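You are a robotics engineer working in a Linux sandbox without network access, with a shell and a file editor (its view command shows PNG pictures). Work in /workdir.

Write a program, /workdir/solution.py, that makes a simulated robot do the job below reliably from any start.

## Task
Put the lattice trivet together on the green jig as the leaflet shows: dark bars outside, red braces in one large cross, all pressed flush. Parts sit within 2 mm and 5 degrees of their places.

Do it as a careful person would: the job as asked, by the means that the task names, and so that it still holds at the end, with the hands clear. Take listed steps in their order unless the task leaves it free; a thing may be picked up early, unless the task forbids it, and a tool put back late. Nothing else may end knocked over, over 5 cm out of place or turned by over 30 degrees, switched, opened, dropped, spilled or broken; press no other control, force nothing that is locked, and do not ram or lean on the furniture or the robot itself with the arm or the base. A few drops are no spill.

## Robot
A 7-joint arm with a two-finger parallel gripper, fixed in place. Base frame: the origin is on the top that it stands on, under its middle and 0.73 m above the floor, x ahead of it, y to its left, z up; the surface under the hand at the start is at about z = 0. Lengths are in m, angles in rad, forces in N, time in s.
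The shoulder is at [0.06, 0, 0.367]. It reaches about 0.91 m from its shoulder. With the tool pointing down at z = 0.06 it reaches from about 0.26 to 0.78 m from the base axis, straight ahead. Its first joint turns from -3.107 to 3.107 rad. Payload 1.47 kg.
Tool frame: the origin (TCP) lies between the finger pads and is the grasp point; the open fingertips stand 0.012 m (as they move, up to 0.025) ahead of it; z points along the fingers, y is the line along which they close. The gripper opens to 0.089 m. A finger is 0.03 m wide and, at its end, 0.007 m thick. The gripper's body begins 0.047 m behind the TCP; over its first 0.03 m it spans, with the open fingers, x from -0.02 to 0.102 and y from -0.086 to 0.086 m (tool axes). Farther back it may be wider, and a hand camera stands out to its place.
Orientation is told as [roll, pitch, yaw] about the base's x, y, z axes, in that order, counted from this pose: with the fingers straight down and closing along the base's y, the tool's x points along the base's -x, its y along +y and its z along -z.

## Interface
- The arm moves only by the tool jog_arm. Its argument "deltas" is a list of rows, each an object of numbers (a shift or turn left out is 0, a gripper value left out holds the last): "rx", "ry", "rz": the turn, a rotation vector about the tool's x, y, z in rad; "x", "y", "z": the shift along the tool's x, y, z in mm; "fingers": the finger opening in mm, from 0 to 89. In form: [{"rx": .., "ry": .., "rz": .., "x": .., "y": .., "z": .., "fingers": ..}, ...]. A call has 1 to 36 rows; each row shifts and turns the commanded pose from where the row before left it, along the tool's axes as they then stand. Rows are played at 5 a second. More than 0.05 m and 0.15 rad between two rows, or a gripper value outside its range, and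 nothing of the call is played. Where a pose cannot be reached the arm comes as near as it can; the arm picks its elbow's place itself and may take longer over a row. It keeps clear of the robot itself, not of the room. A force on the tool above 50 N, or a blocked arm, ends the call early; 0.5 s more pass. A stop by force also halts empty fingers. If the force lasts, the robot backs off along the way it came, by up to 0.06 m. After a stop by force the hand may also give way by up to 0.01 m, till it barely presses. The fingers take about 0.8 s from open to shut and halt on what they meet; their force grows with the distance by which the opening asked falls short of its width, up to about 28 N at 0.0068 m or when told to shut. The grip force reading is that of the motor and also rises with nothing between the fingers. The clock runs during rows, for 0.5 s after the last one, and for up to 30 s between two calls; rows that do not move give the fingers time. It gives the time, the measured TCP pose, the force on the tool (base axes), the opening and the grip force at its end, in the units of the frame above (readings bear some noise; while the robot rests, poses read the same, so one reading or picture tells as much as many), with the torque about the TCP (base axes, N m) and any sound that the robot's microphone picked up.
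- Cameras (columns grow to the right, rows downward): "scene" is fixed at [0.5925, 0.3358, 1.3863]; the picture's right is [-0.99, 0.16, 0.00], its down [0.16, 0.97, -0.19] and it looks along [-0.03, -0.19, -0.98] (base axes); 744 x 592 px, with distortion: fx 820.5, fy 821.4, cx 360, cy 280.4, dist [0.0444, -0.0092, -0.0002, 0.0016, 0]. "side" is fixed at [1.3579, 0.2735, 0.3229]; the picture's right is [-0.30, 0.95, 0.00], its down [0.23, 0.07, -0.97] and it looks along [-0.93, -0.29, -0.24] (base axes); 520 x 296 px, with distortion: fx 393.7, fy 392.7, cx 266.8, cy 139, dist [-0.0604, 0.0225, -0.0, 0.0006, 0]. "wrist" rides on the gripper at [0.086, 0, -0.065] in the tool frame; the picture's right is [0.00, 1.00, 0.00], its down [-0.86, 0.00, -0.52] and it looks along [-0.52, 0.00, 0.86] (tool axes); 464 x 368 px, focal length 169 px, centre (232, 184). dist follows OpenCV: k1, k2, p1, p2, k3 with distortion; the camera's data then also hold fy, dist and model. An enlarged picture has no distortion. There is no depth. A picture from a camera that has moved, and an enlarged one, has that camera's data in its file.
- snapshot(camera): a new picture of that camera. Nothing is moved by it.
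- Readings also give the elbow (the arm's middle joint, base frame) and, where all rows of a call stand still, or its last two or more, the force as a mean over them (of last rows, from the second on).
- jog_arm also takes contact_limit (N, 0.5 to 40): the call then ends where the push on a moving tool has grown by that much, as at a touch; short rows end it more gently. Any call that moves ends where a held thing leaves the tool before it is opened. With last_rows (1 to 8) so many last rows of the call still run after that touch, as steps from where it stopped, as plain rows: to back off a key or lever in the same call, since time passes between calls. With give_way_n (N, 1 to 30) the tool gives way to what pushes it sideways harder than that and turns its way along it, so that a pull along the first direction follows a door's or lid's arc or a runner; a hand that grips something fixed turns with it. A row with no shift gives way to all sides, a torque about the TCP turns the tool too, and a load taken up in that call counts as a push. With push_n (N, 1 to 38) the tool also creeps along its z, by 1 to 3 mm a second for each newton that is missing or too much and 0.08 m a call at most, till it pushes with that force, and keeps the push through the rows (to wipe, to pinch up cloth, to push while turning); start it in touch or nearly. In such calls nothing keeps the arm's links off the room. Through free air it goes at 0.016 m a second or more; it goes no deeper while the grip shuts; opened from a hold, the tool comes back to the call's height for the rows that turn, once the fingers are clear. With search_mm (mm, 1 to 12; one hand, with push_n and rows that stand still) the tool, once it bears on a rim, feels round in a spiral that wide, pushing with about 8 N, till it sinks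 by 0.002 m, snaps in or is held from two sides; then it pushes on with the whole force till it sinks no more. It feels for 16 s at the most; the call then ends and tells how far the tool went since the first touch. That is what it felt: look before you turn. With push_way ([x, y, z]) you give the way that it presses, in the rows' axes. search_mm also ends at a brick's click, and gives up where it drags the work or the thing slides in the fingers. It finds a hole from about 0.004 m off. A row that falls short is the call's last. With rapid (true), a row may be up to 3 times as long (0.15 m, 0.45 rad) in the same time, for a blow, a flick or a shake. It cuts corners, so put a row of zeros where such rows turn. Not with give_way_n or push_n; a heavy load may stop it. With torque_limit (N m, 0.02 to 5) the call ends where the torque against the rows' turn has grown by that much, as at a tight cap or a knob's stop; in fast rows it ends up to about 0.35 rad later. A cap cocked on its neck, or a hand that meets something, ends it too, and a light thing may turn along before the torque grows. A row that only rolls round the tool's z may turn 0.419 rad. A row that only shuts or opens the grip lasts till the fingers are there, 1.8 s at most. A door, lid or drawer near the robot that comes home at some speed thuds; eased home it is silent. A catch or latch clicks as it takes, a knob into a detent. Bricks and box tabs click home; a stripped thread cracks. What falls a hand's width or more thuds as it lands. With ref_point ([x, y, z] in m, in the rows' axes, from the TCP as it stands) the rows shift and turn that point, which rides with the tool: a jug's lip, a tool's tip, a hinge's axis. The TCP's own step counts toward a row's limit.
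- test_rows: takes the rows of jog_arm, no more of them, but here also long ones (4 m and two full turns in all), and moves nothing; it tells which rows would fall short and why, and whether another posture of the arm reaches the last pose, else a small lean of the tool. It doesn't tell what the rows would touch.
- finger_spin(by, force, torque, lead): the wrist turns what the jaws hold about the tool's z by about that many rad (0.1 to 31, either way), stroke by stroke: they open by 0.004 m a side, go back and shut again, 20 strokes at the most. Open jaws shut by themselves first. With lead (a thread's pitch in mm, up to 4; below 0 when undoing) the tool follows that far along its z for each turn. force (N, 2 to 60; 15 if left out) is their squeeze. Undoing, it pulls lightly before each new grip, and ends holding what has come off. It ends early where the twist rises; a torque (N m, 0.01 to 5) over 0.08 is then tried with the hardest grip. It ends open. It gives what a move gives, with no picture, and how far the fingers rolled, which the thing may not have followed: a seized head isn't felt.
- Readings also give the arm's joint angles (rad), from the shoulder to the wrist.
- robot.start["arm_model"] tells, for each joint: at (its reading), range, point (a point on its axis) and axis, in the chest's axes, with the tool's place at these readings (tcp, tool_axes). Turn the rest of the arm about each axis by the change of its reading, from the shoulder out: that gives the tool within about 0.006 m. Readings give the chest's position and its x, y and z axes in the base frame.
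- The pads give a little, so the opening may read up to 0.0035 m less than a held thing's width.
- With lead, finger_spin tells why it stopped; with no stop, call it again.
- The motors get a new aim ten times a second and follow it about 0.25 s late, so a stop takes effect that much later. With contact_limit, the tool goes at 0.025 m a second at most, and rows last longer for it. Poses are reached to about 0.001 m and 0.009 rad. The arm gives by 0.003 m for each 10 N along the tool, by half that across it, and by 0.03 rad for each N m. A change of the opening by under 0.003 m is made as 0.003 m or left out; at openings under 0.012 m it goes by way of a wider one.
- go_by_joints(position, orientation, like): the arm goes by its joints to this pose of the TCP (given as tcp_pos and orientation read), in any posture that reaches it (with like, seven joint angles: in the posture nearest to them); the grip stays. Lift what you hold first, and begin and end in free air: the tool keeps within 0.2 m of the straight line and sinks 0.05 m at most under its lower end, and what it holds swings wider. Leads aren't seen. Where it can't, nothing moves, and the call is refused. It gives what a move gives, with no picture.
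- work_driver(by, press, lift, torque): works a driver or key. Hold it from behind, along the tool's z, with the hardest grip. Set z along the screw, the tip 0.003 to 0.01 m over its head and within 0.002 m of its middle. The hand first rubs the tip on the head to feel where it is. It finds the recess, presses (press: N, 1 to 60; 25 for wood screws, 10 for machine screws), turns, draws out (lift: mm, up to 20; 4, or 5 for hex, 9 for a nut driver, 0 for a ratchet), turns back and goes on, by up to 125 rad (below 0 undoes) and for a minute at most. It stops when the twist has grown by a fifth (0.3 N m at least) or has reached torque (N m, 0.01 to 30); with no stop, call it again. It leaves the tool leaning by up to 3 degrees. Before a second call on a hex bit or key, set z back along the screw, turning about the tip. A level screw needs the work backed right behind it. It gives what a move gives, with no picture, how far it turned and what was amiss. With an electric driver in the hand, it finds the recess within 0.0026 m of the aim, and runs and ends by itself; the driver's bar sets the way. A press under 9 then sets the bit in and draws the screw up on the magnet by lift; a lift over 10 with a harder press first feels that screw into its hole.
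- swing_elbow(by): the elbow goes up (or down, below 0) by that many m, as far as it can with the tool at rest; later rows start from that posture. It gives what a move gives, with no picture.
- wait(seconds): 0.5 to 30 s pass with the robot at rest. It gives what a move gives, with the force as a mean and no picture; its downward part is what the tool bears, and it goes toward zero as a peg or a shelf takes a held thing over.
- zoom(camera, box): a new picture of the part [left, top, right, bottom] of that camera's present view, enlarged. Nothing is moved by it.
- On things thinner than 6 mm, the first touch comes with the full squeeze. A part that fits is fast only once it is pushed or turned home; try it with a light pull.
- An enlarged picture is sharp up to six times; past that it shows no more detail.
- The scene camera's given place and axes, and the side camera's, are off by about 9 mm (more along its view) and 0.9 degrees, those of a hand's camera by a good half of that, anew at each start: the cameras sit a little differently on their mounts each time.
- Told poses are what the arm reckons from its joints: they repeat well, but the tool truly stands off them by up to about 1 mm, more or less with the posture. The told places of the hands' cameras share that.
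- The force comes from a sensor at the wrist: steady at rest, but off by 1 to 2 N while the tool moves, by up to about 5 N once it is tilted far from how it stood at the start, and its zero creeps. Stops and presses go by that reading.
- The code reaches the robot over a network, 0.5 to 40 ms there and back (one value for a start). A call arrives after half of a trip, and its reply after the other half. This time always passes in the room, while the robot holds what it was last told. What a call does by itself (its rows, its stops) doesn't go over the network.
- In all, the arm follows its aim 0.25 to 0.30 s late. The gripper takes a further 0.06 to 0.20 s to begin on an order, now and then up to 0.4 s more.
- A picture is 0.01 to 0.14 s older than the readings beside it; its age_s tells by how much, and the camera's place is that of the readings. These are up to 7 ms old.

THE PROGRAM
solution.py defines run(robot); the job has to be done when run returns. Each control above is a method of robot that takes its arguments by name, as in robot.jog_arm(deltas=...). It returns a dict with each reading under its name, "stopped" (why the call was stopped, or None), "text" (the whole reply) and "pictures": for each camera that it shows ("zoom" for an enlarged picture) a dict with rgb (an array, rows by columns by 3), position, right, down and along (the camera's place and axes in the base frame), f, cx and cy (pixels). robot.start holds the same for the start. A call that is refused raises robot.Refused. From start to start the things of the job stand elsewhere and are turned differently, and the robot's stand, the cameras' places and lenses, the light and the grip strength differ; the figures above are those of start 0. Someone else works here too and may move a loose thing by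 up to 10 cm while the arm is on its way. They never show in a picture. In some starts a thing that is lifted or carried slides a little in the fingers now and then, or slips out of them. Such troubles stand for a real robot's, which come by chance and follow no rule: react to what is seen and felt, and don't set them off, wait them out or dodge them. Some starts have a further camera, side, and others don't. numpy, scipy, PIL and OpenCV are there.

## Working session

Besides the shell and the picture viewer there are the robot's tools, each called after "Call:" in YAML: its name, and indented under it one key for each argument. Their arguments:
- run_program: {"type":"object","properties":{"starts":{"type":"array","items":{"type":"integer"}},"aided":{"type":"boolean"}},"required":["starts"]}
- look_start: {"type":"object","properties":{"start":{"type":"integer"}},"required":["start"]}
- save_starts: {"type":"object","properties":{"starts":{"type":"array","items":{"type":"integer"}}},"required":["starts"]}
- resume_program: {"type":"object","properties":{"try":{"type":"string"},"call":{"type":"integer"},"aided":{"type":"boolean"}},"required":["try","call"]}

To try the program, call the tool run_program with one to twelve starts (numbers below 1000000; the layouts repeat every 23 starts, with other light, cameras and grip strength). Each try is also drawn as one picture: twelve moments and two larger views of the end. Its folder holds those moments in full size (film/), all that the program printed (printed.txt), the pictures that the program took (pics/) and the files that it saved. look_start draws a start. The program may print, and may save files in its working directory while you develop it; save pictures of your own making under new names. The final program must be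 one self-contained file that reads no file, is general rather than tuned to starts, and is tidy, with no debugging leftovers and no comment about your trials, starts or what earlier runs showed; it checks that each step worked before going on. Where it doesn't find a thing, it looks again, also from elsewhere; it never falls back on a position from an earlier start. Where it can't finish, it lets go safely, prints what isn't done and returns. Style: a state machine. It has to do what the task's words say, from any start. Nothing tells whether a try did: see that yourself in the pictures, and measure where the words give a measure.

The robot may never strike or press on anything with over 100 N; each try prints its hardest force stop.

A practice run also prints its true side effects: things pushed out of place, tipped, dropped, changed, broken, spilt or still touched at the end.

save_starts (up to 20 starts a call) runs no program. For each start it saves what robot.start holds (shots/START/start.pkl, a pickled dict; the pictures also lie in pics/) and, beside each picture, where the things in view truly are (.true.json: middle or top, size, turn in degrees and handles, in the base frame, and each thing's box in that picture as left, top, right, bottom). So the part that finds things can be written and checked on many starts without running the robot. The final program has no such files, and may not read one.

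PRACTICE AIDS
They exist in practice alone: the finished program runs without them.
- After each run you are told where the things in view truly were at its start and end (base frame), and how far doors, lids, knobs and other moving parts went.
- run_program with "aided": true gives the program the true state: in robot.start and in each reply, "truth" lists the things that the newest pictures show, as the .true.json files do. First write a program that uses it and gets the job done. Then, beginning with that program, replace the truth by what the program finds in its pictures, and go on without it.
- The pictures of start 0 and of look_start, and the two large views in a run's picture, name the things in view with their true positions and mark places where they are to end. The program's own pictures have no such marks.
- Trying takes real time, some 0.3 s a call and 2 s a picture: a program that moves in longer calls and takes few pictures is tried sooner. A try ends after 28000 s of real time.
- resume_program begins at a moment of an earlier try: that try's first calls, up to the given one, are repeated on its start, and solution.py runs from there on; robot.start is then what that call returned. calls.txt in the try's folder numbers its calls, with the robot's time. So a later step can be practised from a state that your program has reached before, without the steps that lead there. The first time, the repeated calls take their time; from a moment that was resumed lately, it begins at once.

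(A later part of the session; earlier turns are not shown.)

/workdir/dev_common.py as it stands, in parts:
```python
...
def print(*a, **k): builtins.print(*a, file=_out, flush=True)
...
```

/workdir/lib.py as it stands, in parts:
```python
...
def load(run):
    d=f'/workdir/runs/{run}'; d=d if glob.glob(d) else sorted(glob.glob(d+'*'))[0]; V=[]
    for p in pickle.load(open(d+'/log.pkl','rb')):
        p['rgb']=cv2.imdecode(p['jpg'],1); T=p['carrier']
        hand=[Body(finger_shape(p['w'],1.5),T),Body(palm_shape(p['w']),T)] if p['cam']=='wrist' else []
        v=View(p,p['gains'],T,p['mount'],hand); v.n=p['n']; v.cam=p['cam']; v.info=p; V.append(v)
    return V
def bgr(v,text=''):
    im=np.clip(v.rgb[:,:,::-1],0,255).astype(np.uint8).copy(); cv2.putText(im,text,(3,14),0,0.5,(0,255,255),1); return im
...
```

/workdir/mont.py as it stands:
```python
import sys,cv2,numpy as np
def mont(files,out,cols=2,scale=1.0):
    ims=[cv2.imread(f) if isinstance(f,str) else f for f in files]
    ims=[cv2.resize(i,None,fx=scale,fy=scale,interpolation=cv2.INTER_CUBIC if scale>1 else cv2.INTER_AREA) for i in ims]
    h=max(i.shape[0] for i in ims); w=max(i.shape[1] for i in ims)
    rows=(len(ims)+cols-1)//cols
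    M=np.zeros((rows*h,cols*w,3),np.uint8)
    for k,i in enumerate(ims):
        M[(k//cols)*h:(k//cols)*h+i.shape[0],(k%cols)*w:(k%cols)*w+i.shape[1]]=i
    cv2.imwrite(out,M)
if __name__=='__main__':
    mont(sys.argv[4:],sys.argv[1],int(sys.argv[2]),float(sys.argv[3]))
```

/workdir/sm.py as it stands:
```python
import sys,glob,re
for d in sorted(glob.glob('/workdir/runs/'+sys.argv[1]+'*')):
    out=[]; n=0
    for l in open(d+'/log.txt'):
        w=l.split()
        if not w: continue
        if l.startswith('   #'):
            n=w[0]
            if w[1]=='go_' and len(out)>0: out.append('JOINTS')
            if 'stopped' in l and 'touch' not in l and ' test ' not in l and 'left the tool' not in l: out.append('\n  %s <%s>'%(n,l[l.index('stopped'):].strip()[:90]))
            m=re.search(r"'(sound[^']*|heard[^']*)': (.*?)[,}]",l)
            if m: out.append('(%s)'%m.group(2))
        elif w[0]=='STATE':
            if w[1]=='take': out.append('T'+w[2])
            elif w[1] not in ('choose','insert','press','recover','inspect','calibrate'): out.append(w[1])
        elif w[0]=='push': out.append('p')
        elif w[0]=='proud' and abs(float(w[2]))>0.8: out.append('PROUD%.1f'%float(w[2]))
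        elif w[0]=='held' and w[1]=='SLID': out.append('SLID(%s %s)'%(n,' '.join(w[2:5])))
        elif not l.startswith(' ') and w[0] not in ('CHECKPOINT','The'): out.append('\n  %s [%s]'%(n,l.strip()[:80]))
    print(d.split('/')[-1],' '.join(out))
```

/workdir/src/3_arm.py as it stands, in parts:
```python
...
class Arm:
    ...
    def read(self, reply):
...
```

Call:
run_program:
  starts: [56,57,50,55,47,52,58,49]

```text
start 56: the program ran to its end; ended at 1240 s after 855 calls; force stops 0; side effects: none; picture: runs/023_start56/film.png
truly, at the start (base frame, m): 
truly, at the end (base frame, m): dark lattice bar middle [0.4, -0.376, 0.02], turned 180.0 degrees; dark lattice bar middle [0.322, -0.298, 0.02], turned -90.0 degrees; pale lattice bar middle [0.4, -0.324, 0.02], turned -180.0 degrees; pale lattice bar middle [0.374, -0.298, 0.02], turned -90.0 degrees; pale lattice bar middle [0.4, -0.272, 0.02], turned 0.0 degrees; pale lattice bar middle [0.426, -0.298, 0.02], turned -90.0 degrees; dark lattice bar middle [0.4, -0.22, 0.02], turned 180.0 degrees; dark lattice bar middle [0.478, -0.298, 0.02], turned -90.0 degrees; corner brace middle [0.453, -0.35, 0.02], turned 135.0 degrees; corner brace middle [0.452, -0.246, 0.02], turned 45.0 degrees; corner brace middle [0.348, -0.35, 0.02], turned -135.0 degrees; corner brace middle [0.348, -0.247, 0.02], turned 135.0 degrees; notched centre brace middle [0.4, -0.298, 0.02], turned -134.0 degrees; notched centre brace middle [0.4, -0.298, 0.02], turned 135.0 degrees; leaflet middle [0.394, -0.621, 0.133], turned 176.0 degrees
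placed 14 real 1752 cpu 125 calls 855 pics 262 t 1239

start 57: the program ran to its end; ended at 1327 s after 917 calls; force stops 0; side effects: none; picture: runs/023_start57/film.png
truly, at the start (base frame, m): 
truly, at the end (base frame, m): 
placed 14 real 1777 cpu 118 calls 917 pics 282 t 1327

start 50: the program ran to its end; ended at 1404 s after 1052 calls; force stops 0; side effects: none; picture: runs/023_start50/film.png
truly, at the start (base frame, m): 
truly, at the end (base frame, m): dark lattice bar middle [0.5, -0.076, 0.02], turned -180.0 degrees; dark lattice bar middle [0.578, 0.002, 0.02], turned -90.0 degrees; pale lattice bar middle [0.5, -0.024, 0.02], turned -180.0 degrees; pale lattice bar middle [0.526, 0.002, 0.02], turned -90.0 degrees; pale lattice bar middle [0.5, 0.028, 0.02], turned -180.0 degrees; pale lattice bar middle [0.474, 0.002, 0.02], turned -90.0 degrees; dark lattice bar middle [0.5, 0.08, 0.02], turned 0.0 degrees; dark lattice bar middle [0.422, 0.002, 0.02], turned 90.0 degrees; corner brace middle [0.553, 0.054, 0.02], turned 45.0 degrees; corner brace middle [0.552, -0.05, 0.02], turned 135.0 degrees; corner brace middle [0.448, 0.054, 0.02], turned 135.0 degrees; corner brace middle [0.448, -0.05, 0.02], turned 46.0 degrees; notched centre brace middle [0.5, 0.002, 0.02], turned 45.0 degrees; notched centre brace middle [0.5, 0.002, 0.02], turned -45.0 degrees; leaflet middle [0.518, -0.319, 0.133], turned -179.0 degrees
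placed 14 real 1910 cpu 109 calls 1052 pics 378 t 1403

start 55: the program ran to its end; ended at 1156 s after 823 calls; force stops 0; side effects: none; picture: runs/023_start55/film.png
truly, at the start (base frame, m): 
truly, at the end (base frame, m): 
placed 14 real 1509 cpu 100 calls 823 pics 282 t 1156

start 47: the program ran to its end; ended at 1117 s after 783 calls; force stops 0; side effects: none; picture: runs/023_start47/film.png
truly, at the start (base frame, m): 
truly, at the end (base frame, m): dark lattice bar middle [0.3, -0.376, 0.02], turned 180.0 degrees; dark lattice bar middle [0.222, -0.298, 0.02], turned -90.0 degrees; pale lattice bar middle [0.3, -0.324, 0.02], turned 180.0 degrees; pale lattice bar middle [0.274, -0.298, 0.02], turned -90.0 degrees; pale lattice bar middle [0.3, -0.272, 0.02], turned 180.0 degrees; pale lattice bar middle [0.326, -0.298, 0.02], turned -90.0 degrees; dark lattice bar middle [0.3, -0.22, 0.02], turned 0.0 degrees; dark lattice bar middle [0.378, -0.298, 0.02], turned -90.0 degrees; corner brace middle [0.351, -0.246, 0.02], turned -135.0 degrees; corner brace middle [0.248, -0.35, 0.02], turned -135.0 degrees; corner brace middle [0.247, -0.246, 0.02], turned 135.0 degrees; corner brace middle [0.352, -0.35, 0.02], turned -45.0 degrees; notched centre brace middle [0.299, -0.298, 0.02], turned 44.0 degrees; notched centre brace middle [0.299, -0.298, 0.02], turned -45.0 degrees; leaflet middle [0.302, -0.622, 0.133], turned 178.0 degrees
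placed 14 real 1493 cpu 106 calls 783 pics 260 t 1117

start 52: the program ran to its end; ended at 888 s after 771 calls; force stops 0; side effects: none; picture: runs/023_start52/film.png
truly, at the start (base frame, m): 
truly, at the end (base frame, m): 
placed 9 real 1197 cpu 79 calls 771 pics 359 t 887

start 58: the program ran to its end; ended at 1446 s after 968 calls; force stops 0; side effects: none; picture: runs/023_start58/film.png
truly, at the start (base frame, m): 
truly, at the end (base frame, m): 
placed 14 real 1805 cpu 110 calls 968 pics 305 t 1446

start 49: the program ran to its end; ended at 1327 s after 920 calls; force stops 0; side effects: none; picture: runs/023_start49/film.png
truly, at the start (base frame, m): 
truly, at the end (base frame, m): dark lattice bar middle [0.5, 0.08, 0.02], turned -180.0 degrees; dark lattice bar middle [0.578, 0.002, 0.02], turned 90.0 degrees; pale lattice bar middle [0.5, 0.028, 0.02], turned 0.0 degrees; pale lattice bar middle [0.526, 0.002, 0.02], turned -90.0 degrees; pale lattice bar middle [0.5, -0.024, 0.02], turned -180.0 degrees; pale lattice bar middle [0.474, 0.002, 0.02], turned -90.0 degrees; dark lattice bar middle [0.5, -0.076, 0.02], turned 180.0 degrees; dark lattice bar middle [0.422, 0.002, 0.02], turned -90.0 degrees; corner brace middle [0.552, -0.05, 0.02], turned 135.0 degrees; corner brace middle [0.448, 0.054, 0.02], turned -44.0 degrees; corner brace middle [0.448, -0.05, 0.02], turned 44.0 degrees; corner brace middle [0.553, 0.054, 0.02], turned 45.0 degrees; notched centre brace middle [0.5, 0.002, 0.02], turned 45.0 degrees; notched centre brace middle [0.5, 0.002, 0.02], turned 135.0 degrees; leaflet middle [0.464, -0.331, 0.133], turned 179.0 degrees
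placed 14 real 1850 cpu 164 calls 920 pics 284 t 1326
```

```bash
cd /workdir && python3 sm.py 023
```

```text
023_start47 survey JOINTS T0 
  #58 [Setback: the part has slipped out of the fingers.] rescue T0 set_down T0 T1 
  #142 [Setback: the part has slipped out of the fingers.] rescue rescue T2 set_down T2 p T3 set_down T3 p T4 T5 T6 T7 T8 set_down T8 T9 
  #486 [INJECT 26 30] 
  #486 [Setback: injected.] rescue T9 set_down T9 T10 
  #556 [INJECT 11 23] 
  #556 [Setback: injected.] rescue T10 set_down T10 T11 T12 
  #643 [INJECT 16 29] 
  #643 [Setback: injected.] rescue T12 set_down JOINTS T12 T13 
  #720 [INJECT 14 24] 
  #720 [Setback: injected.] rescue T13 set_down T13 finish 
  #782 [placed 14 real 1493 cpu 106 calls 783 pics 260 t 1117]
023_start49 survey T0 T1 p T2 T3 set_down T3 p T4 T5 p p p T6 p T7 set_down JOINTS T7 T8 
  #346 [INJECT 18 22] 
  #346 [Setback: injected.] rescue T8 set_down T8 T9 set_down JOINTS T9 
  #447 [INJECT 18 21] 
  #447 [Setback: injected.] rescue T9 make_room 
  #465 [Setback: a part cannot be gripped where it lies.] rescue T10 
  #503 [INJECT 11 23] 
  #503 [Setback: injected.] rescue survey T10 p T11 
  #553 [INJECT 23 26] 
  #553 [Setback: injected.] rescue T11 set_down SLID(#582 far 0.29 0.83) T11 p T12 set_down T12 
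  #645 [INJECT 9 18] 
  #645 [Setback: injected.] rescue T12 set_down roll_over JOINTS T12 search roll_over T13 set_down roll_over JOINTS T13 
  #774 [INJECT 6 13] 
  #774 [Setback: injected.] rescue T13 
  #801 [Setback: the fingers did not close on the part.] JOINTS rescue T13 
  #831 [Setback: the fingers did not close on the part.] rescue T13 
  #857 [Setback: the part has slipped out of the fingers.] rescue T13 set_down T13 finish 
  #919 [placed 14 real 1850 cpu 164 calls 920 pics 284 t 1326]
023_start50 survey T0 T1 set_down SLID(#92 0.65 0.84 7.1) T1 p T2 set_down T2 T3 set_down T3 p p p T4 T5 
  #278 [Setback: the fingers met something on their way down.] survey T5 set_down T5 T6 T7 set_down T7 p T8 
  #418 [INJECT 4 16] 
  #418 [Setback: injected.] rescue T8 set_down roll_over T8 set_down roll_over T8 JOINTS T9 
  #547 [INJECT 19 31] 
  #547 [Setback: injected.] rescue survey roll_over T9 set_down SLID(#584 0.53 0.98 3.22) roll_over T9 T10 T11 
  #656 [INJECT 12 21] 
  #656 [Setback: injected.] rescue survey JOINTS T11 
  #685 [Setback: the part has slipped out of the fingers.] rescue T11 set_down T11 T12 search search search search rescue survey search search search search rescue survey search search search search rescue T13 set_down T13 
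  #950 [INJECT 6 12] 
  #950 [Setback: injected.] rescue survey roll_over T13 set_down roll_over JOINTS T13 
  #1023 [Setback: the corner brace is not seen in its place.] rescue finish 
  #1051 [placed 14 real 1910 cpu 109 calls 1052 pics 378 t 1403]
023_start52 survey T0 T1 p T2 T3 T4 p p p p T5 set_down T5 T6 T7 T8 
  #327 [INJECT 15 18] 
  #327 [Setback: injected.] rescue T8 
  #348 [Setback: the part is not where it was.] rescue T8 set_down T8 T9 set_down T9 
  #446 [INJECT 10 20] 
  #446 [Setback: injected.] rescue survey JOINTS search search search search rescue survey search search search search rescue survey search search search search rescue survey search search search search rescue survey search search search 
  #765 [Not done: upper middle brace, corner brace, corner brace, corner brace, corner b] 
  #771 [placed 9 real 1197 cpu 79 calls 771 pics 359 t 887]
023_start55 survey T0 p p T1 set_down SLID(#99 0.8 0.9 9.92) T1 T2 T3 set_down T3 T4 T5 SLID(#252 0.57 1.0 6.41) set_down T5 p p p T6 T7 set_down 
  #333 [Setback: the part has slipped out of the fingers.] survey T7 p JOINTS T8 T9 T10 
  #439 [Setback: the part is not where it was.] survey T10 
  #458 [INJECT 11 17] 
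  #458 [Setback: injected.] rescue survey T10 T11 set_down T11 T12 make_room 
  #545 [Setback: a part cannot be gripped where it lies.] survey T12 make_room 
  #556 [Setback: a part cannot be gripped where it lies.] survey T12 make_room 
  #567 [Setback: a part cannot be gripped where it lies.] survey T12 make_room 
  #582 [Setback: a part cannot be gripped where it lies.] survey T12 set_down SLID(#605 0.66 0.78 4.6) T12 
  #621 [INJECT 13 24] 
  #621 [Setback: injected.] rescue T12 set_down T12 roll_over T13 set_down roll_over JOINTS T13 
  #723 [INJECT 7 24] 
  #723 [Setback: injected.] rescue survey rescue T13 set_down roll_over T13 finish 
  #822 [placed 14 real 1509 cpu 100 calls 823 pics 282 t 1156]
023_start56 survey T0 p T1 p p p T2 T3 
  #157 [Setback: the part is not where it was.] survey T3 p T4 T5 JOINTS T6 p T7 T8 
  #330 [INJECT 6 18] 
  #330 [Setback: injected.] rescue T8 set_down T8 T9 
  #408 [INJECT 12 24] 
  #408 [Setback: injected.] rescue T9 set_down roll_over T9 set_down roll_over JOINTS T9 T10 T11 
  #549 [Setback: the corner brace is not seen in its place.] rescue T11 make_room 
  #568 [Setback: a part cannot be gripped where it lies.] rescue T11 make_room find_again survey T11 set_down T11 p p p p p p p p p p 
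  #657 [Setback: the part did not go in.] set_down rescue T12 set_down T12 
  #715 [INJECT 19 24] 
  #715 [Setback: injected.] rescue T12 set_down JOINTS T12 T13 
  #792 [INJECT 16 22] 
  #792 [Setback: injected.] rescue T13 set_down T13 finish 
  #854 [placed 14 real 1752 cpu 125 calls 855 pics 262 t 1239]
023_start57 survey T0 p T1 set_down T1 p T2 set_down T2 p T3 p T4 JOINTS T5 set_down T5 T6 SLID(#309 0.65 1.0 3.09) T7 T8 T9 T10 
  #415 [INJECT 8 14] 
  #415 [Setback: injected.] rescue survey T10 T11 set_down 
  #470 [Setback: the part has slipped out of the fingers.] survey T11 
  #492 [INJECT 14 18] 
  #492 [Setback: injected.] rescue T11 set_down T11 p roll_over T12 set_down roll_over T12 set_down roll_over T12 
  #615 [INJECT 12 16] 
  #615 [Setback: injected.] rescue T12 set_down T12 roll_over T13 
  #699 [INJECT 25 27] 
  #699 [Setback: injected.] rescue T13 
  #720 [Setback: the part is not where it was.] rescue T13 set_down T13 p p p p p p p 
  #793 [Setback: the part did not go in.] set_down rescue survey T13 p p p p p p p p p p 
  #863 [Setback: the part did not go in.] set_down rescue survey T13 p finish 
  #916 [placed 14 real 1777 cpu 118 calls 917 pics 282 t 1327]
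023_start58 survey T0 p p p T1 p p T2 T3 set_down SLID(#176 0.33 0.92 6.45) T3 T4 p T5 
  #242 [Setback: the fingers met something on their way down.] survey T5 
  #262 [Setback: the fingers met something on their way down.] survey T5 set_down T5 T6 set_down T6 T7 set_down T7 p T8 
  #419 [INJECT 8 17] 
  #419 [Setback: injected.] rescue T8 set_down roll_over T8 set_down roll_over T8 T9 make_room find_again survey roll_over T9 make_room find_again survey roll_over T9 set_down roll_over JOINTS T9 
  #602 [INJECT 15 17] 
  #602 [Setback: injected.] rescue T10 T11 
  #660 [INJECT 11 28] 
  #660 [Setback: injected.] rescue T11 set_down T11 T12 
  #726 [INJECT 13 19] 
  #726 [Setback: injected.] rescue T12 set_down roll_over T12 set_down roll_over T12 roll_over T13 set_down 
  #833 [Setback: the part has slipped out of the fingers.] survey roll_over JOINTS T13 
  #872 [INJECT 11 15] 
  #872 [Setback: injected.] rescue T13 set_down JOINTS roll_over T13 set_down roll_over T13 finish 
  #967 [placed 14 real 1805 cpu 110 calls 968 pics 305 t 1446]
```

View /workdir/runs/023_start52/film.png

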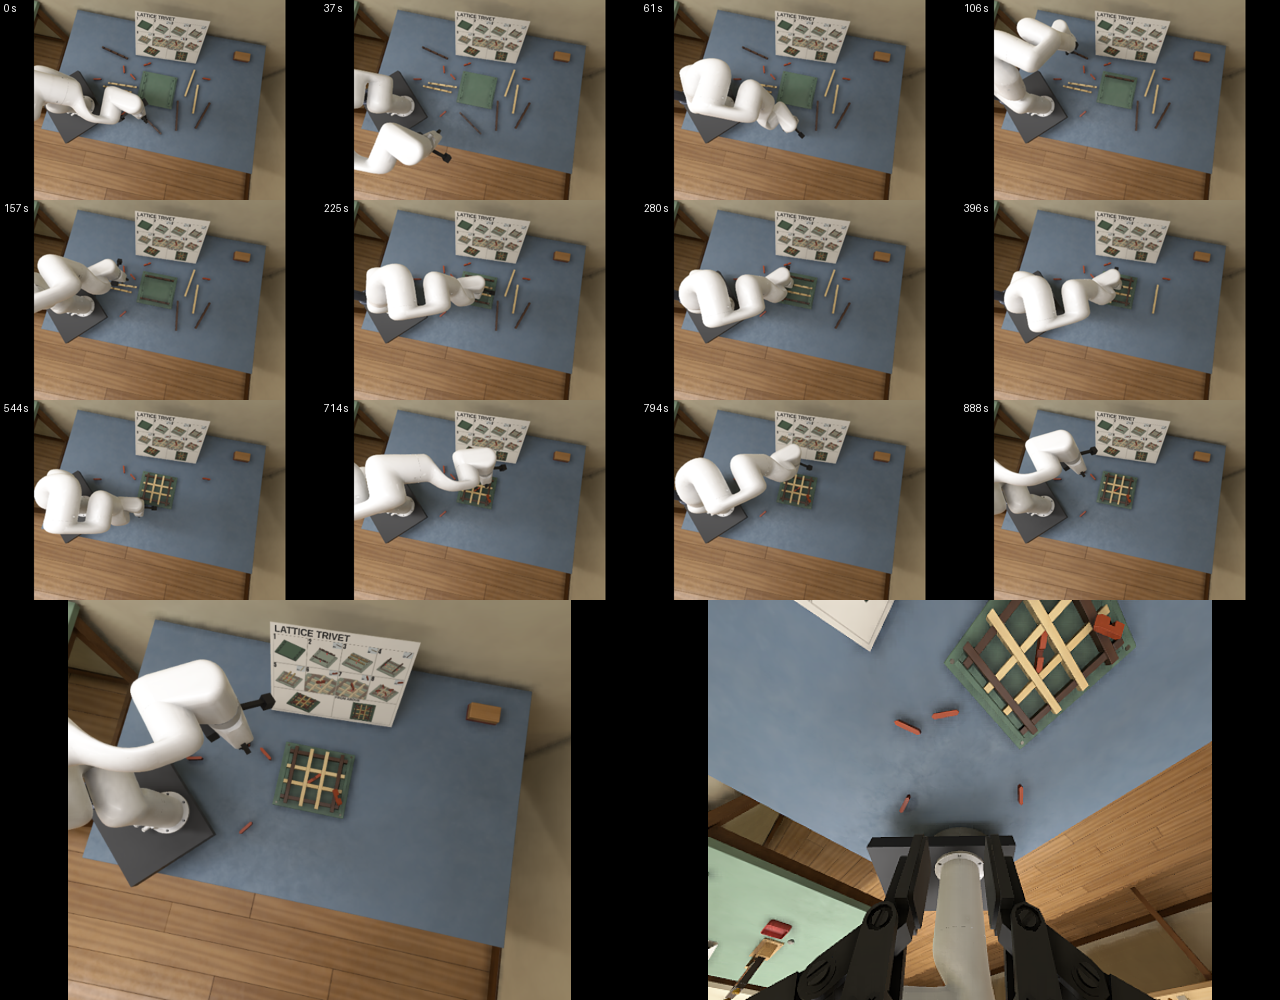

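```bash
cd /workdir && cat show.py lib.py; sed -n '/^INJECT 10 20/,$p' runs/023_start52/log.txt | head -70 | cut -c1-200
```

```text
exec(open('/workdir/lib.py').read())
V=load(sys.argv[1]); idx=eval(sys.argv[4])
mont([bgr(V[i],f'{i} #{V[i].n}') for i in idx],'/workdir/pics/a.png',int(sys.argv[2]),float(sys.argv[3]))
import glob,pickle,time,sys
exec(''.join(open(f).read() for f in sorted(glob.glob('/workdir/src/[1-8]_*.py'))))
from mont import mont
np.set_printoptions(precision=3,suppress=True,linewidth=170)
def draw(view,bodies,others=(),text=''):
    im=np.clip(view.rgb[:,:,::-1],0,255).astype(np.uint8).copy()
    for b in bodies:
        t=trace_edges(view,b,[o for o in list(bodies)+list(others) if o is not b],1.0,False)
        if t:
            for p in view.project(t[0]): cv2.circle(im,tuple(np.round(p*16).astype(int)),14,(0,255,255),-1,shift=4)
    cv2.putText(im,text,(3,14),0,0.5,(255,255,255),1); return im
def load(run):
    d=f'/workdir/runs/{run}'; d=d if glob.glob(d) else sorted(glob.glob(d+'*'))[0]; V=[]
    for p in pickle.load(open(d+'/log.pkl','rb')):
        p['rgb']=cv2.imdecode(p['jpg'],1); T=p['carrier']
        hand=[Body(finger_shape(p['w'],1.5),T),Body(palm_shape(p['w']),T)] if p['cam']=='wrist' else []
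        v=View(p,p['gains'],T,p['mount'],hand); v.n=p['n']; v.cam=p['cam']; v.info=p; V.append(v)
    return V
def bgr(v,text=''):
    im=np.clip(v.rgb[:,:,::-1],0,255).astype(np.uint8).copy(); cv2.putText(im,text,(3,14),0,0.5,(0,255,255),1); return im
SH=globals()
def thaw(o):
    if isinstance(o, tuple) and o and o[0] in ('@shape','@body'): return SH[o[1]] if o[0] == '@shape' else Body(thaw(o[1]), *o[2:])
    if isinstance(o, list): return [thaw(x) for x in o]
    if isinstance(o, dict): return {k: thaw(x) for k, x in o.items()}
    return o
def rundir(run): return sorted(glob.glob(f'/workdir/runs/{run}*'))[0]
def checks(run): return {n:thaw(c) for n,c in pickle.load(open(rundir(run)+'/check.pkl','rb')).items()}
INJECT 10 20
Setback: injected.
STATE recover 9
   #447 jog n5  [ 511.5 -181.2  110. ] F [0.4, -0.4, -0.5] w 22.1 M [0.05, 0.04, 0.01] q [-0.4  0.4 -0.   2.2  0.   0.5  1.3] t 627.1  {'mean force': [0.14, -0.31, -0.29]}
STATE choose 9
CHECKPOINT 447
STATE rescue 9
   #449 jog n7  [ 623.7 -106.3  120.2] F [0.5, -0.2, -0.2] w 24.8 M [0.01, 0.06, 0.01] q [-0.2  0.6 -0.   1.8  0.   0.7  1.5] t 629.8  {'mean force': [0.71, -0.27, -0.26]}
   #452 jog n9  [ 420.2 -128.3  120.6] F [0.5, -0.3, -0.5] w 25.1 M [0.04, 0.06, 0.01] q [-0.3  0.2 -0.   2.6  0.   0.4  1.3] t 632.9  {'mean force': [0.24, -0.3, -0.38]}
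   #455 jog n9  [ 618.8 -151.   120.3] F [0.4, -0.1, -0.6] w 24.8 M [0.0, 0.05, 0.01] q [-0.3  0.6  0.   1.8  0.   0.7  1.4] t 636.0  {'mean force': [0.66, -0.23, -0.51]}
    stray 245 113.664
STATE survey 9
   #458 jog n19  [338.2 110.7 351.4] F [0.4, -0.4, -0.4] w 24.8 M [0.05, 0.04, 0.01] q [ 0.1 -0.6  0.2  2.5  0.2  1.2 -0.2] t 640.7  {'mean force': [0.0, -0.3, -0.28]}
STATE choose 9
CHECKPOINT 462
STATE inspect 9
   #464 jog n12  [172.2 272.7 101.5] F [0.3, -0.5, -0.4] w 24.8 M [0.07, 0.03, 0.01] q [-0.6 -0.1  1.8  2.9  0.2  0.3  1.6] t 645.2  {'mean force': [0.28, -0.23, -0.54]}
    id red [195.4 136.9   5. ] [0.018 0.24  0.077 0.273 0.056 0.258]
STATE choose 9
   #468 jog n18  [ 401.5 -112.1  350.7] F [0.4, -0.2, -0.5] w 24.8 M [0.02, 0.05, 0.01] q [-2.   1.   2.1  2.3 -0.8  1.6  0.7] t 650.4  {'mean force': [0.08, -0.77, -0.28]}
   #469 go_ n0  [ 401.6 -112.7  350.1] F [0.1, -0.4, -0.3] w 24.8 M [0.06, 0.02, 0.01] q [-0.3 -0.4 -0.   2.4 -0.   1.2  0. ] t 654.0  
CHECKPOINT 469
STATE search 9
   #471 jog n7  [ 285.6 -196.9  350. ] F [0.3, -0.4, -0.4] w 24.8 M [0.04, 0.04, 0.01] q [-0.5 -0.6 -0.2  2.5 -0.1  1.2  0.1] t 656.0  {'mean force': [-0.07, -0.56, -0.44]}
STATE choose 9
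CHECKPOINT 475
STATE search 9
   #477 jog n10  [ 269.3 -431.7  300. ] F [0.3, -0.4, -0.4] w 24.8 M [0.05, 0.04, 0.01] q [-0.7  0.1 -0.4  2.   0.   1.  -0. ] t 659.5  {'mean force': [0.27, -0.83, -0.6]}
   #483 jog n13  [ 516.7 -149.8  300.4] F [0.4, -0.5, -0.5] w 24.8 M [0.06, 0.04, 0.01] q [-0.3  0.1 -0.1  2.   0.   1.   0. ] t 663.1  {'mean force': [0.41, -0.09, -0.47]}
   #489 jog n13  [486.3 222.7 300. ] F [0.1, -0.4, -0.4] w 24.8 M [0.06, 0.01, 0.01] q [ 0.2  0.1  0.3  2.  -0.   1.   0. ] t 666.6  {'mean force': [0.13, -0.24, -0.5]}
   #495 jog n23  [ 270.7 -431.2  299.9] F [0.5, -0.5, -0.3] w 24.8 M [0.07, 0.07, 0.01] q [-0.7  0.1 -0.4  2.   0.   1.  -2.3] t 672.2  {'mean force': [0.05, -0.6, -0.45]}
   #501 jog n13  [ 516.7 -149.8  299.8] F [0.2, -0.7, -0.5] w 24.8 M [0.1, 0.02, 0.01] q [-0.3  0.1 -0.   2.   0.   1.  -2.3] t 675.8  {'mean force': [0.41, -0.14, -0.4]}
   #507 jog n13  [486.8 222.4 300. ] F [0.2, -0.6, -0.5] w 24.8 M [0.09, 0.02, 0.01] q [ 0.1  0.1  0.4  2.  -0.   1.  -2.3] t 679.4  {'mean force': [0.06, -0.18, -0.53]}
STATE choose 9
CHECKPOINT 511
STATE search 9
   #513 jog n25  [361.5  -5.4 350.7] F [0.4, -0.4, -0.2] w 24.8 M [0.05, 0.05, 0.01] q [-0.4 -0.6  0.3  2.5  0.2  1.2 -0.2] t 685.3  {'mean force': [0.18, -0.44, -0.45]}
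STATE choose 9
CHECKPOINT 517
STATE search 9
STATE choose 9
CHECKPOINT 517
STATE rescue 9
   #519 jog n10  [502.   -8.7 119.2] F [0.3, -0.4, -0.5] w 24.8 M [0.05, 0.03, 0.01] q [-0.5  0.3  0.4  2.3 -0.3  0.5  1. ] t 689.4  {'mean force': [0.68, -0.6, -0.71]}
   #522 jog n9  [ 395.9 -182.8  119.3] F [0.0, -0.4, -0.3] w 24.8 M [0.04, 0.0, 0.01] q [-0.9  0.2  0.3  2.6 -0.1  0.4  0.4] t 692.5  {'mean force': [-0.05, -0.59, -0.36]}
   #525 jog n9  [535.2 -39.8 120.1] F [0.2, -0.3, -0.5] w 24.8 M [0.04, 0.01, 0.01] q [-0.5  0.4  0.4  2.2 -0.3  0.6  0.9] t 695.5  {'mean force': [0.47, -0.14, -0.31]}
    stray 0 113.664
STATE survey 9
   #528 jog n19  [ 164.6 -284.2  349. ] F [0.4, -0.5, -0.4] w 24.8 M [0.07, 0.05, 0.01] q [-1.2 -0.6 -0.   2.5 -0.   1.2  0. ] t 700.2  {'mean force': [-0.04, -0.24, -0.24]}
STATE choose 9
CHECKPOINT 532
STATE search 9
   #534 jog n16  [339.7 110.8 349.1] F [0.3, -0.2, -0.4] w 24.8 M [0.03, 0.04, 0.01] q [-0.2 -0.7  0.5  2.5  0.3  1.3 -0.3] t 704.9  {'mean force': [0.0, 0.1, -0.53]}
STATE choose 9
CHECKPOINT 538
STATE search 9
   #540 jog n22  [ 270.6 -432.4  300.8] F [0.4, -0.4, -0.3] w 24.8 M [0.05, 0.05, 0.01] q [-1.   0.1 -0.1  2.   0.   1.  -0. ] t 710.9  {'mean force': [0.15, -0.69, -0.47]}
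   #546 jog n13  [ 517.1 -150.4  300.6] F [0.4, -0.5, -0.5] w 24.8 M [0.06, 0.04, 0.01] q [-0.6  0.1  0.3  2.  -0.   1.   0. ] t 714.4  {'mean force': [0.42, -0.14, -0.41]}
   #552 jog n13  [487.6 222.2 300.1] F [0.1, -0.4, -0.6] w 24.8 M [0.06, 0.01, 0.01] q [-0.1  0.1  0.6  2.  -0.1  1.   0. ] t 718.0  {'mean force': [0.17, -0.07, -0.31]}
   #558 jog n23  [ 267.9 -430.7  299. ] F [0.3, -0.3, -0.4] w 24.8 M [0.04, 0.03, 0.01] q [-0.9  0.1 -0.2  2.1  0.   1.  -2.3] t 723.6  {'mean force': [0.02, -0.58, -0.34]}
   #564 jog n13  [ 516.3 -150.9  300.8] F [0.2, -0.5, -0.4] w 25.1 M [0.06, 0.02, 0.01] q [-0.5  0.1  0.2  2.1 -0.   1.  -2.3] t 727.1  {'mean force': [0.44, 0.0, -0.46]}
   #570 jog n13  [486.2 221.5 300. ] F [0.2, -0.3, -0.4] w 25.1 M [0.03, 0.02, 0.01] q [-0.1  0.1  0.6  2.  -0.   1.  -2.3] t 730.7  {'mean force': [0.12, -0.02, -0.41]}
STATE choose 9
CHECKPOINT 574
STATE search 9
   #576 jog n30  [ 285.4 -197.5  350.9] F [0.3, -0.4, -0.4] w 24.8 M [0.06, 0.04, 0.01] q [-0.9 -0.6  0.2  2.5  0.1  1.2 -0.1] t 737.7  {'mean force': [0.08, -0.52, -0.29]}
STATE choose 9
CHECKPOINT 580
STATE search 9
STATE choose 9
```

```bash
cd /workdir && python3 - <<'EOF'
exec(open('lib.py').read())
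V=load('023_start52'); print([(i,v.n) for i,v in enumerate(V) if 447<v.n<460 or 517<v.n<528])
idx=[i for i,v in enumerate(V) if 447<v.n<458 or 517<v.n<528]
mont([bgr(V[i],f'{i} #{V[i].n}') for i in idx],'/workdir/pics/a.png',3,1.0)
EOF
sed -n '/STATE take 12/,/STATE take 13/p' runs/023_start50/log.txt | grep -E "stray|STATE (rescue|take)| id " | head -30; grep -E "stray|STATE (rescue)" runs/023_start50/log.txt
```

```text
[(162, 450), (163, 453), (164, 456), (165, 459), (203, 520), (204, 523), (205, 526)]
STATE take 12
STATE rescue 13
    stray 357 113.664
STATE rescue 13
    stray 199 113.664
STATE rescue 13
    stray 553 113.664
    id red [538.6  44.1  34.9] [0.103 0.185 0.183 0.214 0.151 0.205 0.24  0.236 0.125 0.198 0.198 0.234]
    stray at [533.333  46.578  35.142] 0.10985372651617357 [537.057  44.305  35.768] [ 0.004 -0.002  1.   ] 0.10255558683487195
    stray 938 113.664
    id red [538.2  43.3  37.4] [0.12  0.209 0.159 0.176 0.18  0.265 0.208 0.215 0.158 0.242 0.257 0.225]
    stray at [538.237  43.429  36.776] -0.009154683818907532 [537.6    43.92   36.642] [0.004 0.01  1.   ] 0.11959837539853035
STATE take 13
STATE rescue 8
    stray 2863 113.664
    stray at [ 542.05  -110.819   27.334] 0.7076306997583096 [ 545.705 -128.907   10.781] [ 0.255 -0.964  0.079] 0.040404249117311296
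    stray 855 113.664
    stray at [ 544.281 -127.948   11.833] 0.17271587995870694 [ 543.514 -128.837   11.486] [ 0.262 -0.959  0.102] 0.07324823536009262
STATE rescue 9
    stray 225 113.664
STATE rescue 11
    stray 177 113.664
STATE rescue 11
    stray 1226 113.664
    stray at [ 658.202 -163.      10.178] -0.006094815492693701 [ 658.21  -163.135    8.81 ] [-0.005  0.001  1.   ] 0.06085277856958664
    stray 725 113.664
    stray at [ 656.568 -163.504    9.946] 0.0013029069958307388 [ 657.128 -163.314    8.498] [-0.004 -0.013  1.   ] 0.08346466798101823
STATE rescue 13
    stray 357 113.664
STATE rescue 13
    stray 199 113.664
STATE rescue 13
    stray 553 113.664
    stray at [533.333  46.578  35.142] 0.10985372651617357 [537.057  44.305  35.768] [ 0.004 -0.002  1.   ] 0.10255558683487195
    stray 938 113.664
    stray at [538.237  43.429  36.776] -0.009154683818907532 [537.6    43.92   36.642] [0.004 0.01  1.   ] 0.11959837539853035
STATE rescue 13
    stray 10 113.664
STATE rescue 13
    stray 627 113.664
    stray at [553.025  55.078  23.464] 0.06200434631114832 [552.89   55.137  21.189] [0.009 0.    1.   ] 0.09879884467200051
    stray 587 113.664
    stray at [552.65   54.069  22.292] 0.09485737847968073 [551.404  53.756  19.949] [0.008 0.005 1.   ] 0.12339741492444421
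```

View /workdir/pics/a.png

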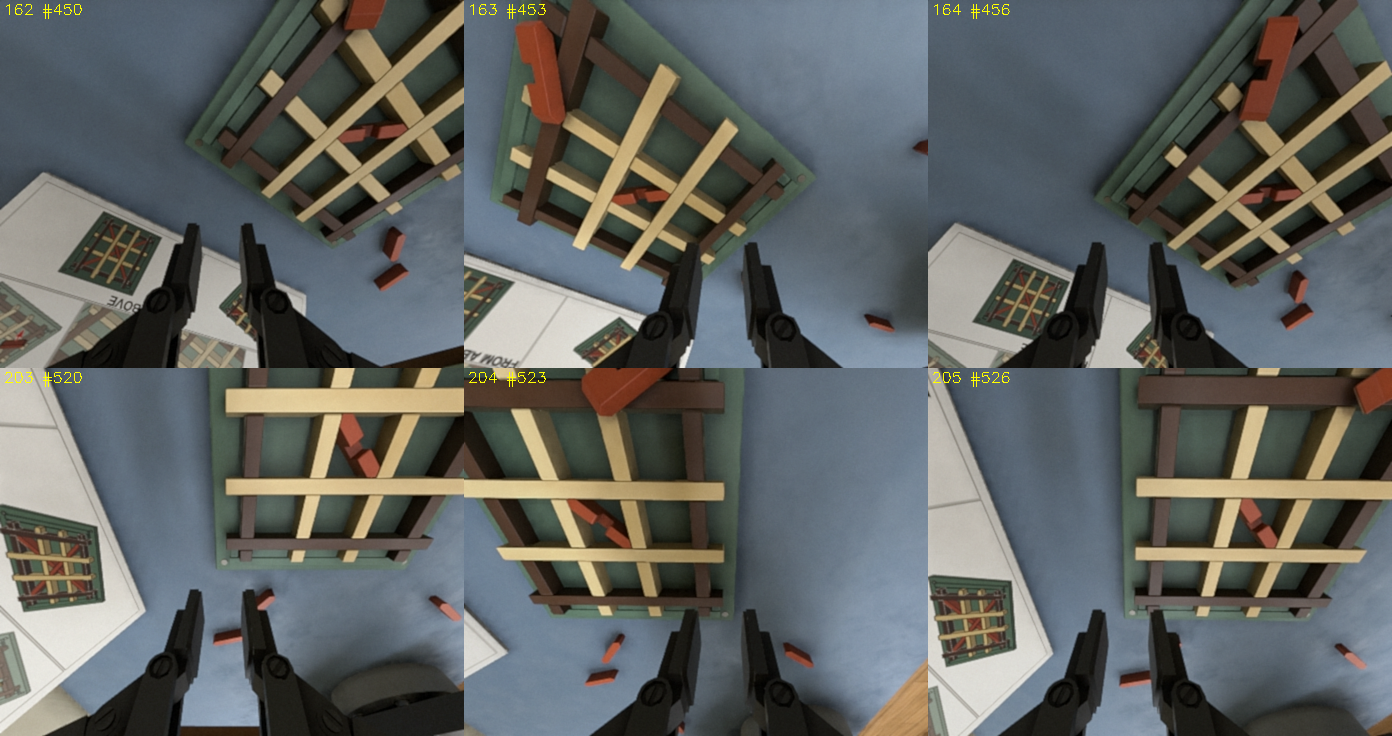

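```bash
cd /workdir && awk '/#5[2-9][0-9] /{f=1} /#600 /{f=0} f' runs/023_start55/log.txt | cut -c1-220 | head -110
```

```text
   #520 jog n16 {'contact_limit': 4} [ 456.  -460.    32.8] F [0.5, -0.2, 0.2] w 10.1 M [-0.02, 0.06, 0.02] q [-0.7  0.9 -0.2  1.7  0.3  0.4 -0.2] t 719.0 stopped in row 14: touch 
    down 0.2287792809156386
   #521 jog n4  [ 455.  -459.8   32.3] F [0.4, -0.1, -0.2] w 18.7 M [0.0, 0.07, 0.01] q [-0.7  0.9 -0.2  1.7  0.3  0.4 -0.2] t 720.6  {'mean force': [0.42, -0.07, -0.04]}
   #522 jog n6  [ 452.7 -455.8   66.2] F [0.2, -0.3, -0.1] w 19.2 M [0.02, 0.04, 0.01] q [-0.7  0.8 -0.2  1.8  0.3  0.5 -0.2] t 722.3  {'mean force': [0.02, -0.07, -0.08]}
STATE choose 11
CHECKPOINT 522
STATE take 11
   #524 jog n7  [ 456.9 -461.9   67.8] F [0.2, 0.0, 0.0] w 22.1 M [-0.01, 0.04, 0.02] q [-0.7  0.8 -0.2  1.6  0.2  0.7 -0.1] t 724.3  {'mean force': [0.25, 0.16, -0.1]}
    grasp [610.     -0.86   34.286  -0.      0.      0.   ] 22 [ 0.     0.    26.862]
    refit red 1.0 0.004 1.0 [ 0.023 -0.399 -0.059]
   #526 jog n11  [ 458.7 -463.2   51.2] F [0.5, -0.1, 0.0] w 22.1 M [0.01, 0.09, 0.02] q [-0.7  0.9 -0.2  1.6  0.2  0.7 -0.1] t 727.2  {'mean force': [0.35, -0.12, -0.05]}
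   #527 jog n10 {'contact_limit': 6} [ 458.  -463.2   35. ] F [0.2, -0.2, 0.0] w 22.1 M [0.02, 0.04, 0.02] q [-0.7  0.9 -0.2  1.6  0.2  0.7 -0.2] t 729.7  {'mean force': [0.2, -0.15, -0.09]}
   #528 jog n1  [ 458.  -463.2   35.1] F [0.2, -0.1, 0.1] w 10.1 M [0.01, 0.06, 0.02] q [-0.7  0.9 -0.2  1.6  0.2  0.7 -0.2] t 730.9  {'mean force': [0.19, -0.11, 0.12]}
   #529 jog n7  [ 458.5 -463.    64.4] F [0.3, -0.1, 0.0] w 10.1 M [-0.01, 0.06, 0.01] q [-0.7  0.9 -0.2  1.6  0.2  0.7 -0.1] t 732.9  {'mean force': [0.27, 0.05, 0.0]}
    held same  0.96 0.96 0.33 ends 1.0 [-0.95  -0.036 27.954] d [-0.622 -0.036  0.219] [-0.635 -4.239 -3.979]
STATE insert 11
   #532 jog n17  [ 356.5 -354.2   68.9] F [0.1, -0.2, -0.2] w 10.1 M [0.02, 0.02, 0.02] q [-0.5  0.5 -0.3  2.2  0.4  0.4  0.4] t 736.9  {'mean force': [0.13, -0.3, -0.19]}
    held same  0.97 0.96 -0.47 ends 1.0 [-0.409 -0.056 27.188] d [ 0.355 -0.019 -0.552] [-1.068 -2.668 -0.137]
    lattice 0.8 [ 1.079  0.94  -0.043] [ 0.032 -0.239 -0.878]
   #535 jog n6  [ 354.6 -355.2   66.8] F [0.2, -0.3, -0.1] w 10.1 M [0.03, 0.04, 0.02] q [-0.5  0.5 -0.3  2.2  0.4  0.4  0.4] t 739.9  {'mean force': [0.16, -0.24, -0.2]}
    err [  0.178   0.337 -19.702] [-0.215 -5.143 -5.725] release 6.303600025354662
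   #536 jog n15 {'contact_limit': 4} [ 355.3 -354.8   53.3] F [0.4, -0.4, -0.1] w 10.1 M [0.03, 0.06, 0.01] q [-0.5  0.6 -0.3  2.2  0.4  0.4  0.4] t 743.4  {'mean force': [0.28, -0.44, -0.01]}
    above -0.10178241365641583 [-0.958 -0.515] [ 0.064 -0.013]
   #537 jog n4  [ 355.3 -354.8   53.3] F [0.2, -0.4, 0.0] w 18.0 M [0.04, 0.04, 0.02] q [-0.5  0.6 -0.3  2.2  0.4  0.4  0.4] t 745.2  {'mean force': [0.22, -0.36, 0.03]}
   #538 jog n4  [ 355.4 -355.2   68. ] F [0.2, -0.1, -0.1] w 18.0 M [0.0, 0.04, 0.01] q [-0.5  0.5 -0.3  2.2  0.4  0.4  0.4] t 746.6  {'mean force': [0.24, -0.15, -0.1]}
STATE press 11
   #539 jog n6  [ 356.6 -353.4   64.6] F [0.2, -0.2, 0.0] w 0.0 M [0.01, 0.04, 0.02] q [-0.5  0.5 -0.3  2.2  0.4  0.4  0.4] t 748.3  {'mean force': [0.15, -0.28, 0.0]}
   #540 jog n16 {'contact_limit': 12} [ 356.8 -353.7   51.4] F [-0.2, 0.1, 1.1] w 0.0 M [0.04, 0.05, 0.02] q [-0.5  0.6 -0.3  2.2  0.4  0.4  0.4] t 751.8 stopped in row 15: touch 
    proud 12 -0.29911672629469166
   #541 jog n6  [ 356.8 -353.8   81.6] F [0.3, -0.2, -0.1] w 0.0 M [0.0, 0.05, 0.01] q [-0.5  0.5 -0.4  2.3  0.4  0.5  0.4] t 753.5  {'mean force': [0.28, -0.12, -0.04]}
   #542 jog n4  [ 356.8 -353.8   81.6] F [0.5, -0.1, -0.2] w 24.0 M [0.0, 0.08, 0.01] q [-0.5  0.5 -0.4  2.3  0.4  0.5  0.4] t 755.3  {'mean force': [0.35, -0.23, -0.18]}
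    refit red 0.98 0.0 1.0 [-1.329  0.63  -0.113]
STATE choose 12
CHECKPOINT 543
STATE inspect 12
   #545 jog n19  [ 433.5 -607.    91.2] F [0.5, -0.2, -0.3] w 24.0 M [0.02, 0.09, 0.01] q [-0.8  1.3 -0.6  0.7  0.7  1.2  2.3] t 759.8  {'mean force': [0.43, -0.4, 0.09]}
    id red [ 314.4 -671.8    4.4] [0.023 0.248 0.081 0.288 0.061 0.265]
STATE choose 12
CHECKPOINT 547
STATE take 12
STATE make_room 12
Setback: a part cannot be gripped where it lies.
STATE recover 12
   #548 jog n4  [ 433.3 -607.4  110.5] F [0.3, -0.5, -0.1] w 24.0 M [0.06, 0.06, 0.01] q [-0.8  1.3 -0.6  0.7  0.7  1.3  2.3] t 764.7  {'mean force': [0.23, -0.25, -0.08]}
STATE survey 12
   #550 jog n32  [358.9  41.9 351.3] F [0.4, -0.3, -0.3] w 24.0 M [0.03, 0.08, 0.01] q [ 0.4 -0.6 -0.2  2.5 -0.1  1.2  0.1] t 771.7  {'mean force': [0.14, -0.29, -0.16]}
STATE choose 12
CHECKPOINT 554
STATE inspect 12
   #556 jog n26  [ 330.9 -521.6   69.1] F [0.1, -0.2, 0.0] w 24.0 M [0.0, 0.02, 0.01] q [-0.7  0.8 -0.4  2.   0.8  0.2 -0.5] t 778.1  {'mean force': [0.13, -0.27, -0.02]}
    id red [ 314.  -671.1    4.3] [0.02  0.237 0.088 0.271 0.06  0.258]
STATE choose 12
CHECKPOINT 558
STATE take 12
STATE make_room 12
Setback: a part cannot be gripped where it lies.
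STATE recover 12
   #559 jog n5  [ 330.9 -521.5  109.4] F [0.2, -0.4, -0.2] w 24.0 M [0.03, 0.04, 0.01] q [-0.6  0.7 -0.5  2.   0.7  0.3 -0.4] t 783.5  {'mean force': [0.19, -0.21, -0.03]}
STATE survey 12
   #561 jog n14  [  94.6 -295.8  349.4] F [0.2, -0.2, -0.2] w 24.0 M [0.01, 0.03, 0.01] q [-0.6 -0.8 -0.7  2.5 -0.5  1.4  0.5] t 786.8  {'mean force': [-0.16, 0.43, 0.12]}
STATE choose 12
CHECKPOINT 565
STATE inspect 12
   #567 jog n17  [ 330. -522.   68.] F [0.1, 0.1, -0.1] w 24.0 M [-0.02, 0.02, 0.01] q [-0.6  0.8 -0.4  1.9  0.9  0.3 -0.5] t 791.4  {'mean force': [0.18, 0.06, -0.1]}
    id red [ 314.2 -671.     4.3] [0.018 0.243 0.087 0.277 0.059 0.265]
STATE choose 12
CHECKPOINT 569
STATE take 12
STATE make_room 12
Setback: a part cannot be gripped where it lies.
STATE recover 12
   #570 jog n5  [ 330.2 -521.4  109.3] F [0.4, 0.0, 0.0] w 24.0 M [-0.02, 0.07, -0.01] q [-0.5  0.7 -0.5  2.   0.8  0.3 -0.5] t 797.0  {'mean force': [0.37, 0.01, 0.06]}
STATE survey 12
   #572 jog n18  [ 340.5 -106.7  350. ] F [0.2, -0.1, -0.2] w 24.0 M [0.0, 0.03, 0.01] q [ 0.2 -0.7 -0.5  2.5 -0.3  1.3  0.3] t 801.1  {'mean force': [-0.13, 0.23, -0.09]}
STATE choose 12
CHECKPOINT 576
STATE inspect 12
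   #578 jog n20  [ 330.7 -521.7   68.4] F [0.1, -0.1, -0.3] w 24.0 M [-0.01, 0.01, 0.01] q [-0.6  0.8 -0.5  1.9  0.9  0.3 -0.6] t 806.3  {'mean force': [0.04, -0.27, -0.29]}
    id red [ 314.2 -671.     4.3] [0.027 0.234 0.091 0.265 0.068 0.259]
STATE choose 12
   #582 jog n16  [ 320.7 -248.8  350.3] F [0.4, -0.3, -0.2] w 24.0 M [0.04, 0.07, 0.01] q [ 0.1 -0.6 -0.7  2.3 -0.4  1.2  0.3] t 810.9  {'mean force': [-0.08, 0.26, 0.16]}
CHECKPOINT 582
STATE take 12
STATE make_room 12
Setback: a part cannot be gripped where it lies.
STATE recover 12
   #583 jog n3  [ 320.7 -248.8  350.3] F [0.3, -0.3, -0.2] w 24.0 M [0.02, 0.04, 0.01] q [ 0.1 -0.6 -0.7  2.3 -0.4  1.2  0.3] t 815.0  {'mean force': [0.3, -0.27, -0.2]}
STATE survey 12
   #585 jog n7  [ 206.8 -262.6  350.1] F [0.2, -0.4, 0.1] w 24.0 M [0.04, 0.04, 0.01] q [-0.2 -0.8 -0.7  2.5 -0.5  1.4  0.5] t 817.0  {'mean force': [-0.09, -0.1, 0.12]}
STATE choose 12
CHECKPOINT 589
STATE inspect 12
   #591 jog n16  [ 328.8 -521.8   68.2] F [0.2, -0.1, 0.2] w 24.0 M [0.01, 0.03, 0.01] q [ 1.5 -0.8 -2.6  1.9 -1.1  0.4  0.9] t 821.5  {'mean force': [0.15, -0.06, 0.18]}
    id red [ 315.  -673.7    4.4] [0.011 0.209 0.076 0.248 0.052 0.232]
STATE choose 12
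   #595 jog n16  [ 320.9 -249.   350. ] F [0.4, -0.2, -0.4] w 24.0 M [0.01, 0.06, 0.01] q [ 0.2 -0.6 -0.8  2.3 -0.5  1.3  0.4] t 826.0  {'mean force': [-0.11, 0.31, -0.07]}
CHECKPOINT 595
STATE take 12
   #597 jog n19  [ 345.3 -660.1   63.3] F [0.4, 0.0, -0.2] w 20.9 M [-0.02, 0.05, 0.0] q [-0.7  1.3 -0.7  1.1  0.4  0.8 -0.8] t 831.7  {'mean force': [0.33, -0.24, -0.22]}
    grasp [724.6    -1.179  32.116   0.777  -0.359  -0.18 ] 21 [-18.945  -8.369  23.914]
    refit red 0.99 0.038 1.0 [-1.22   2.343 -0.424]
   #599 jog n12  [ 339.9 -662.4   45.7] F [0.1, 0.0, -0.1] w 20.9 M [-0.01, 0.02, 0.0] q [-0.7  1.3 -0.7  1.   0.4  0.8 -0.7] t 834.7  {'mean force': [0.23, -0.09, -0.07]}
```

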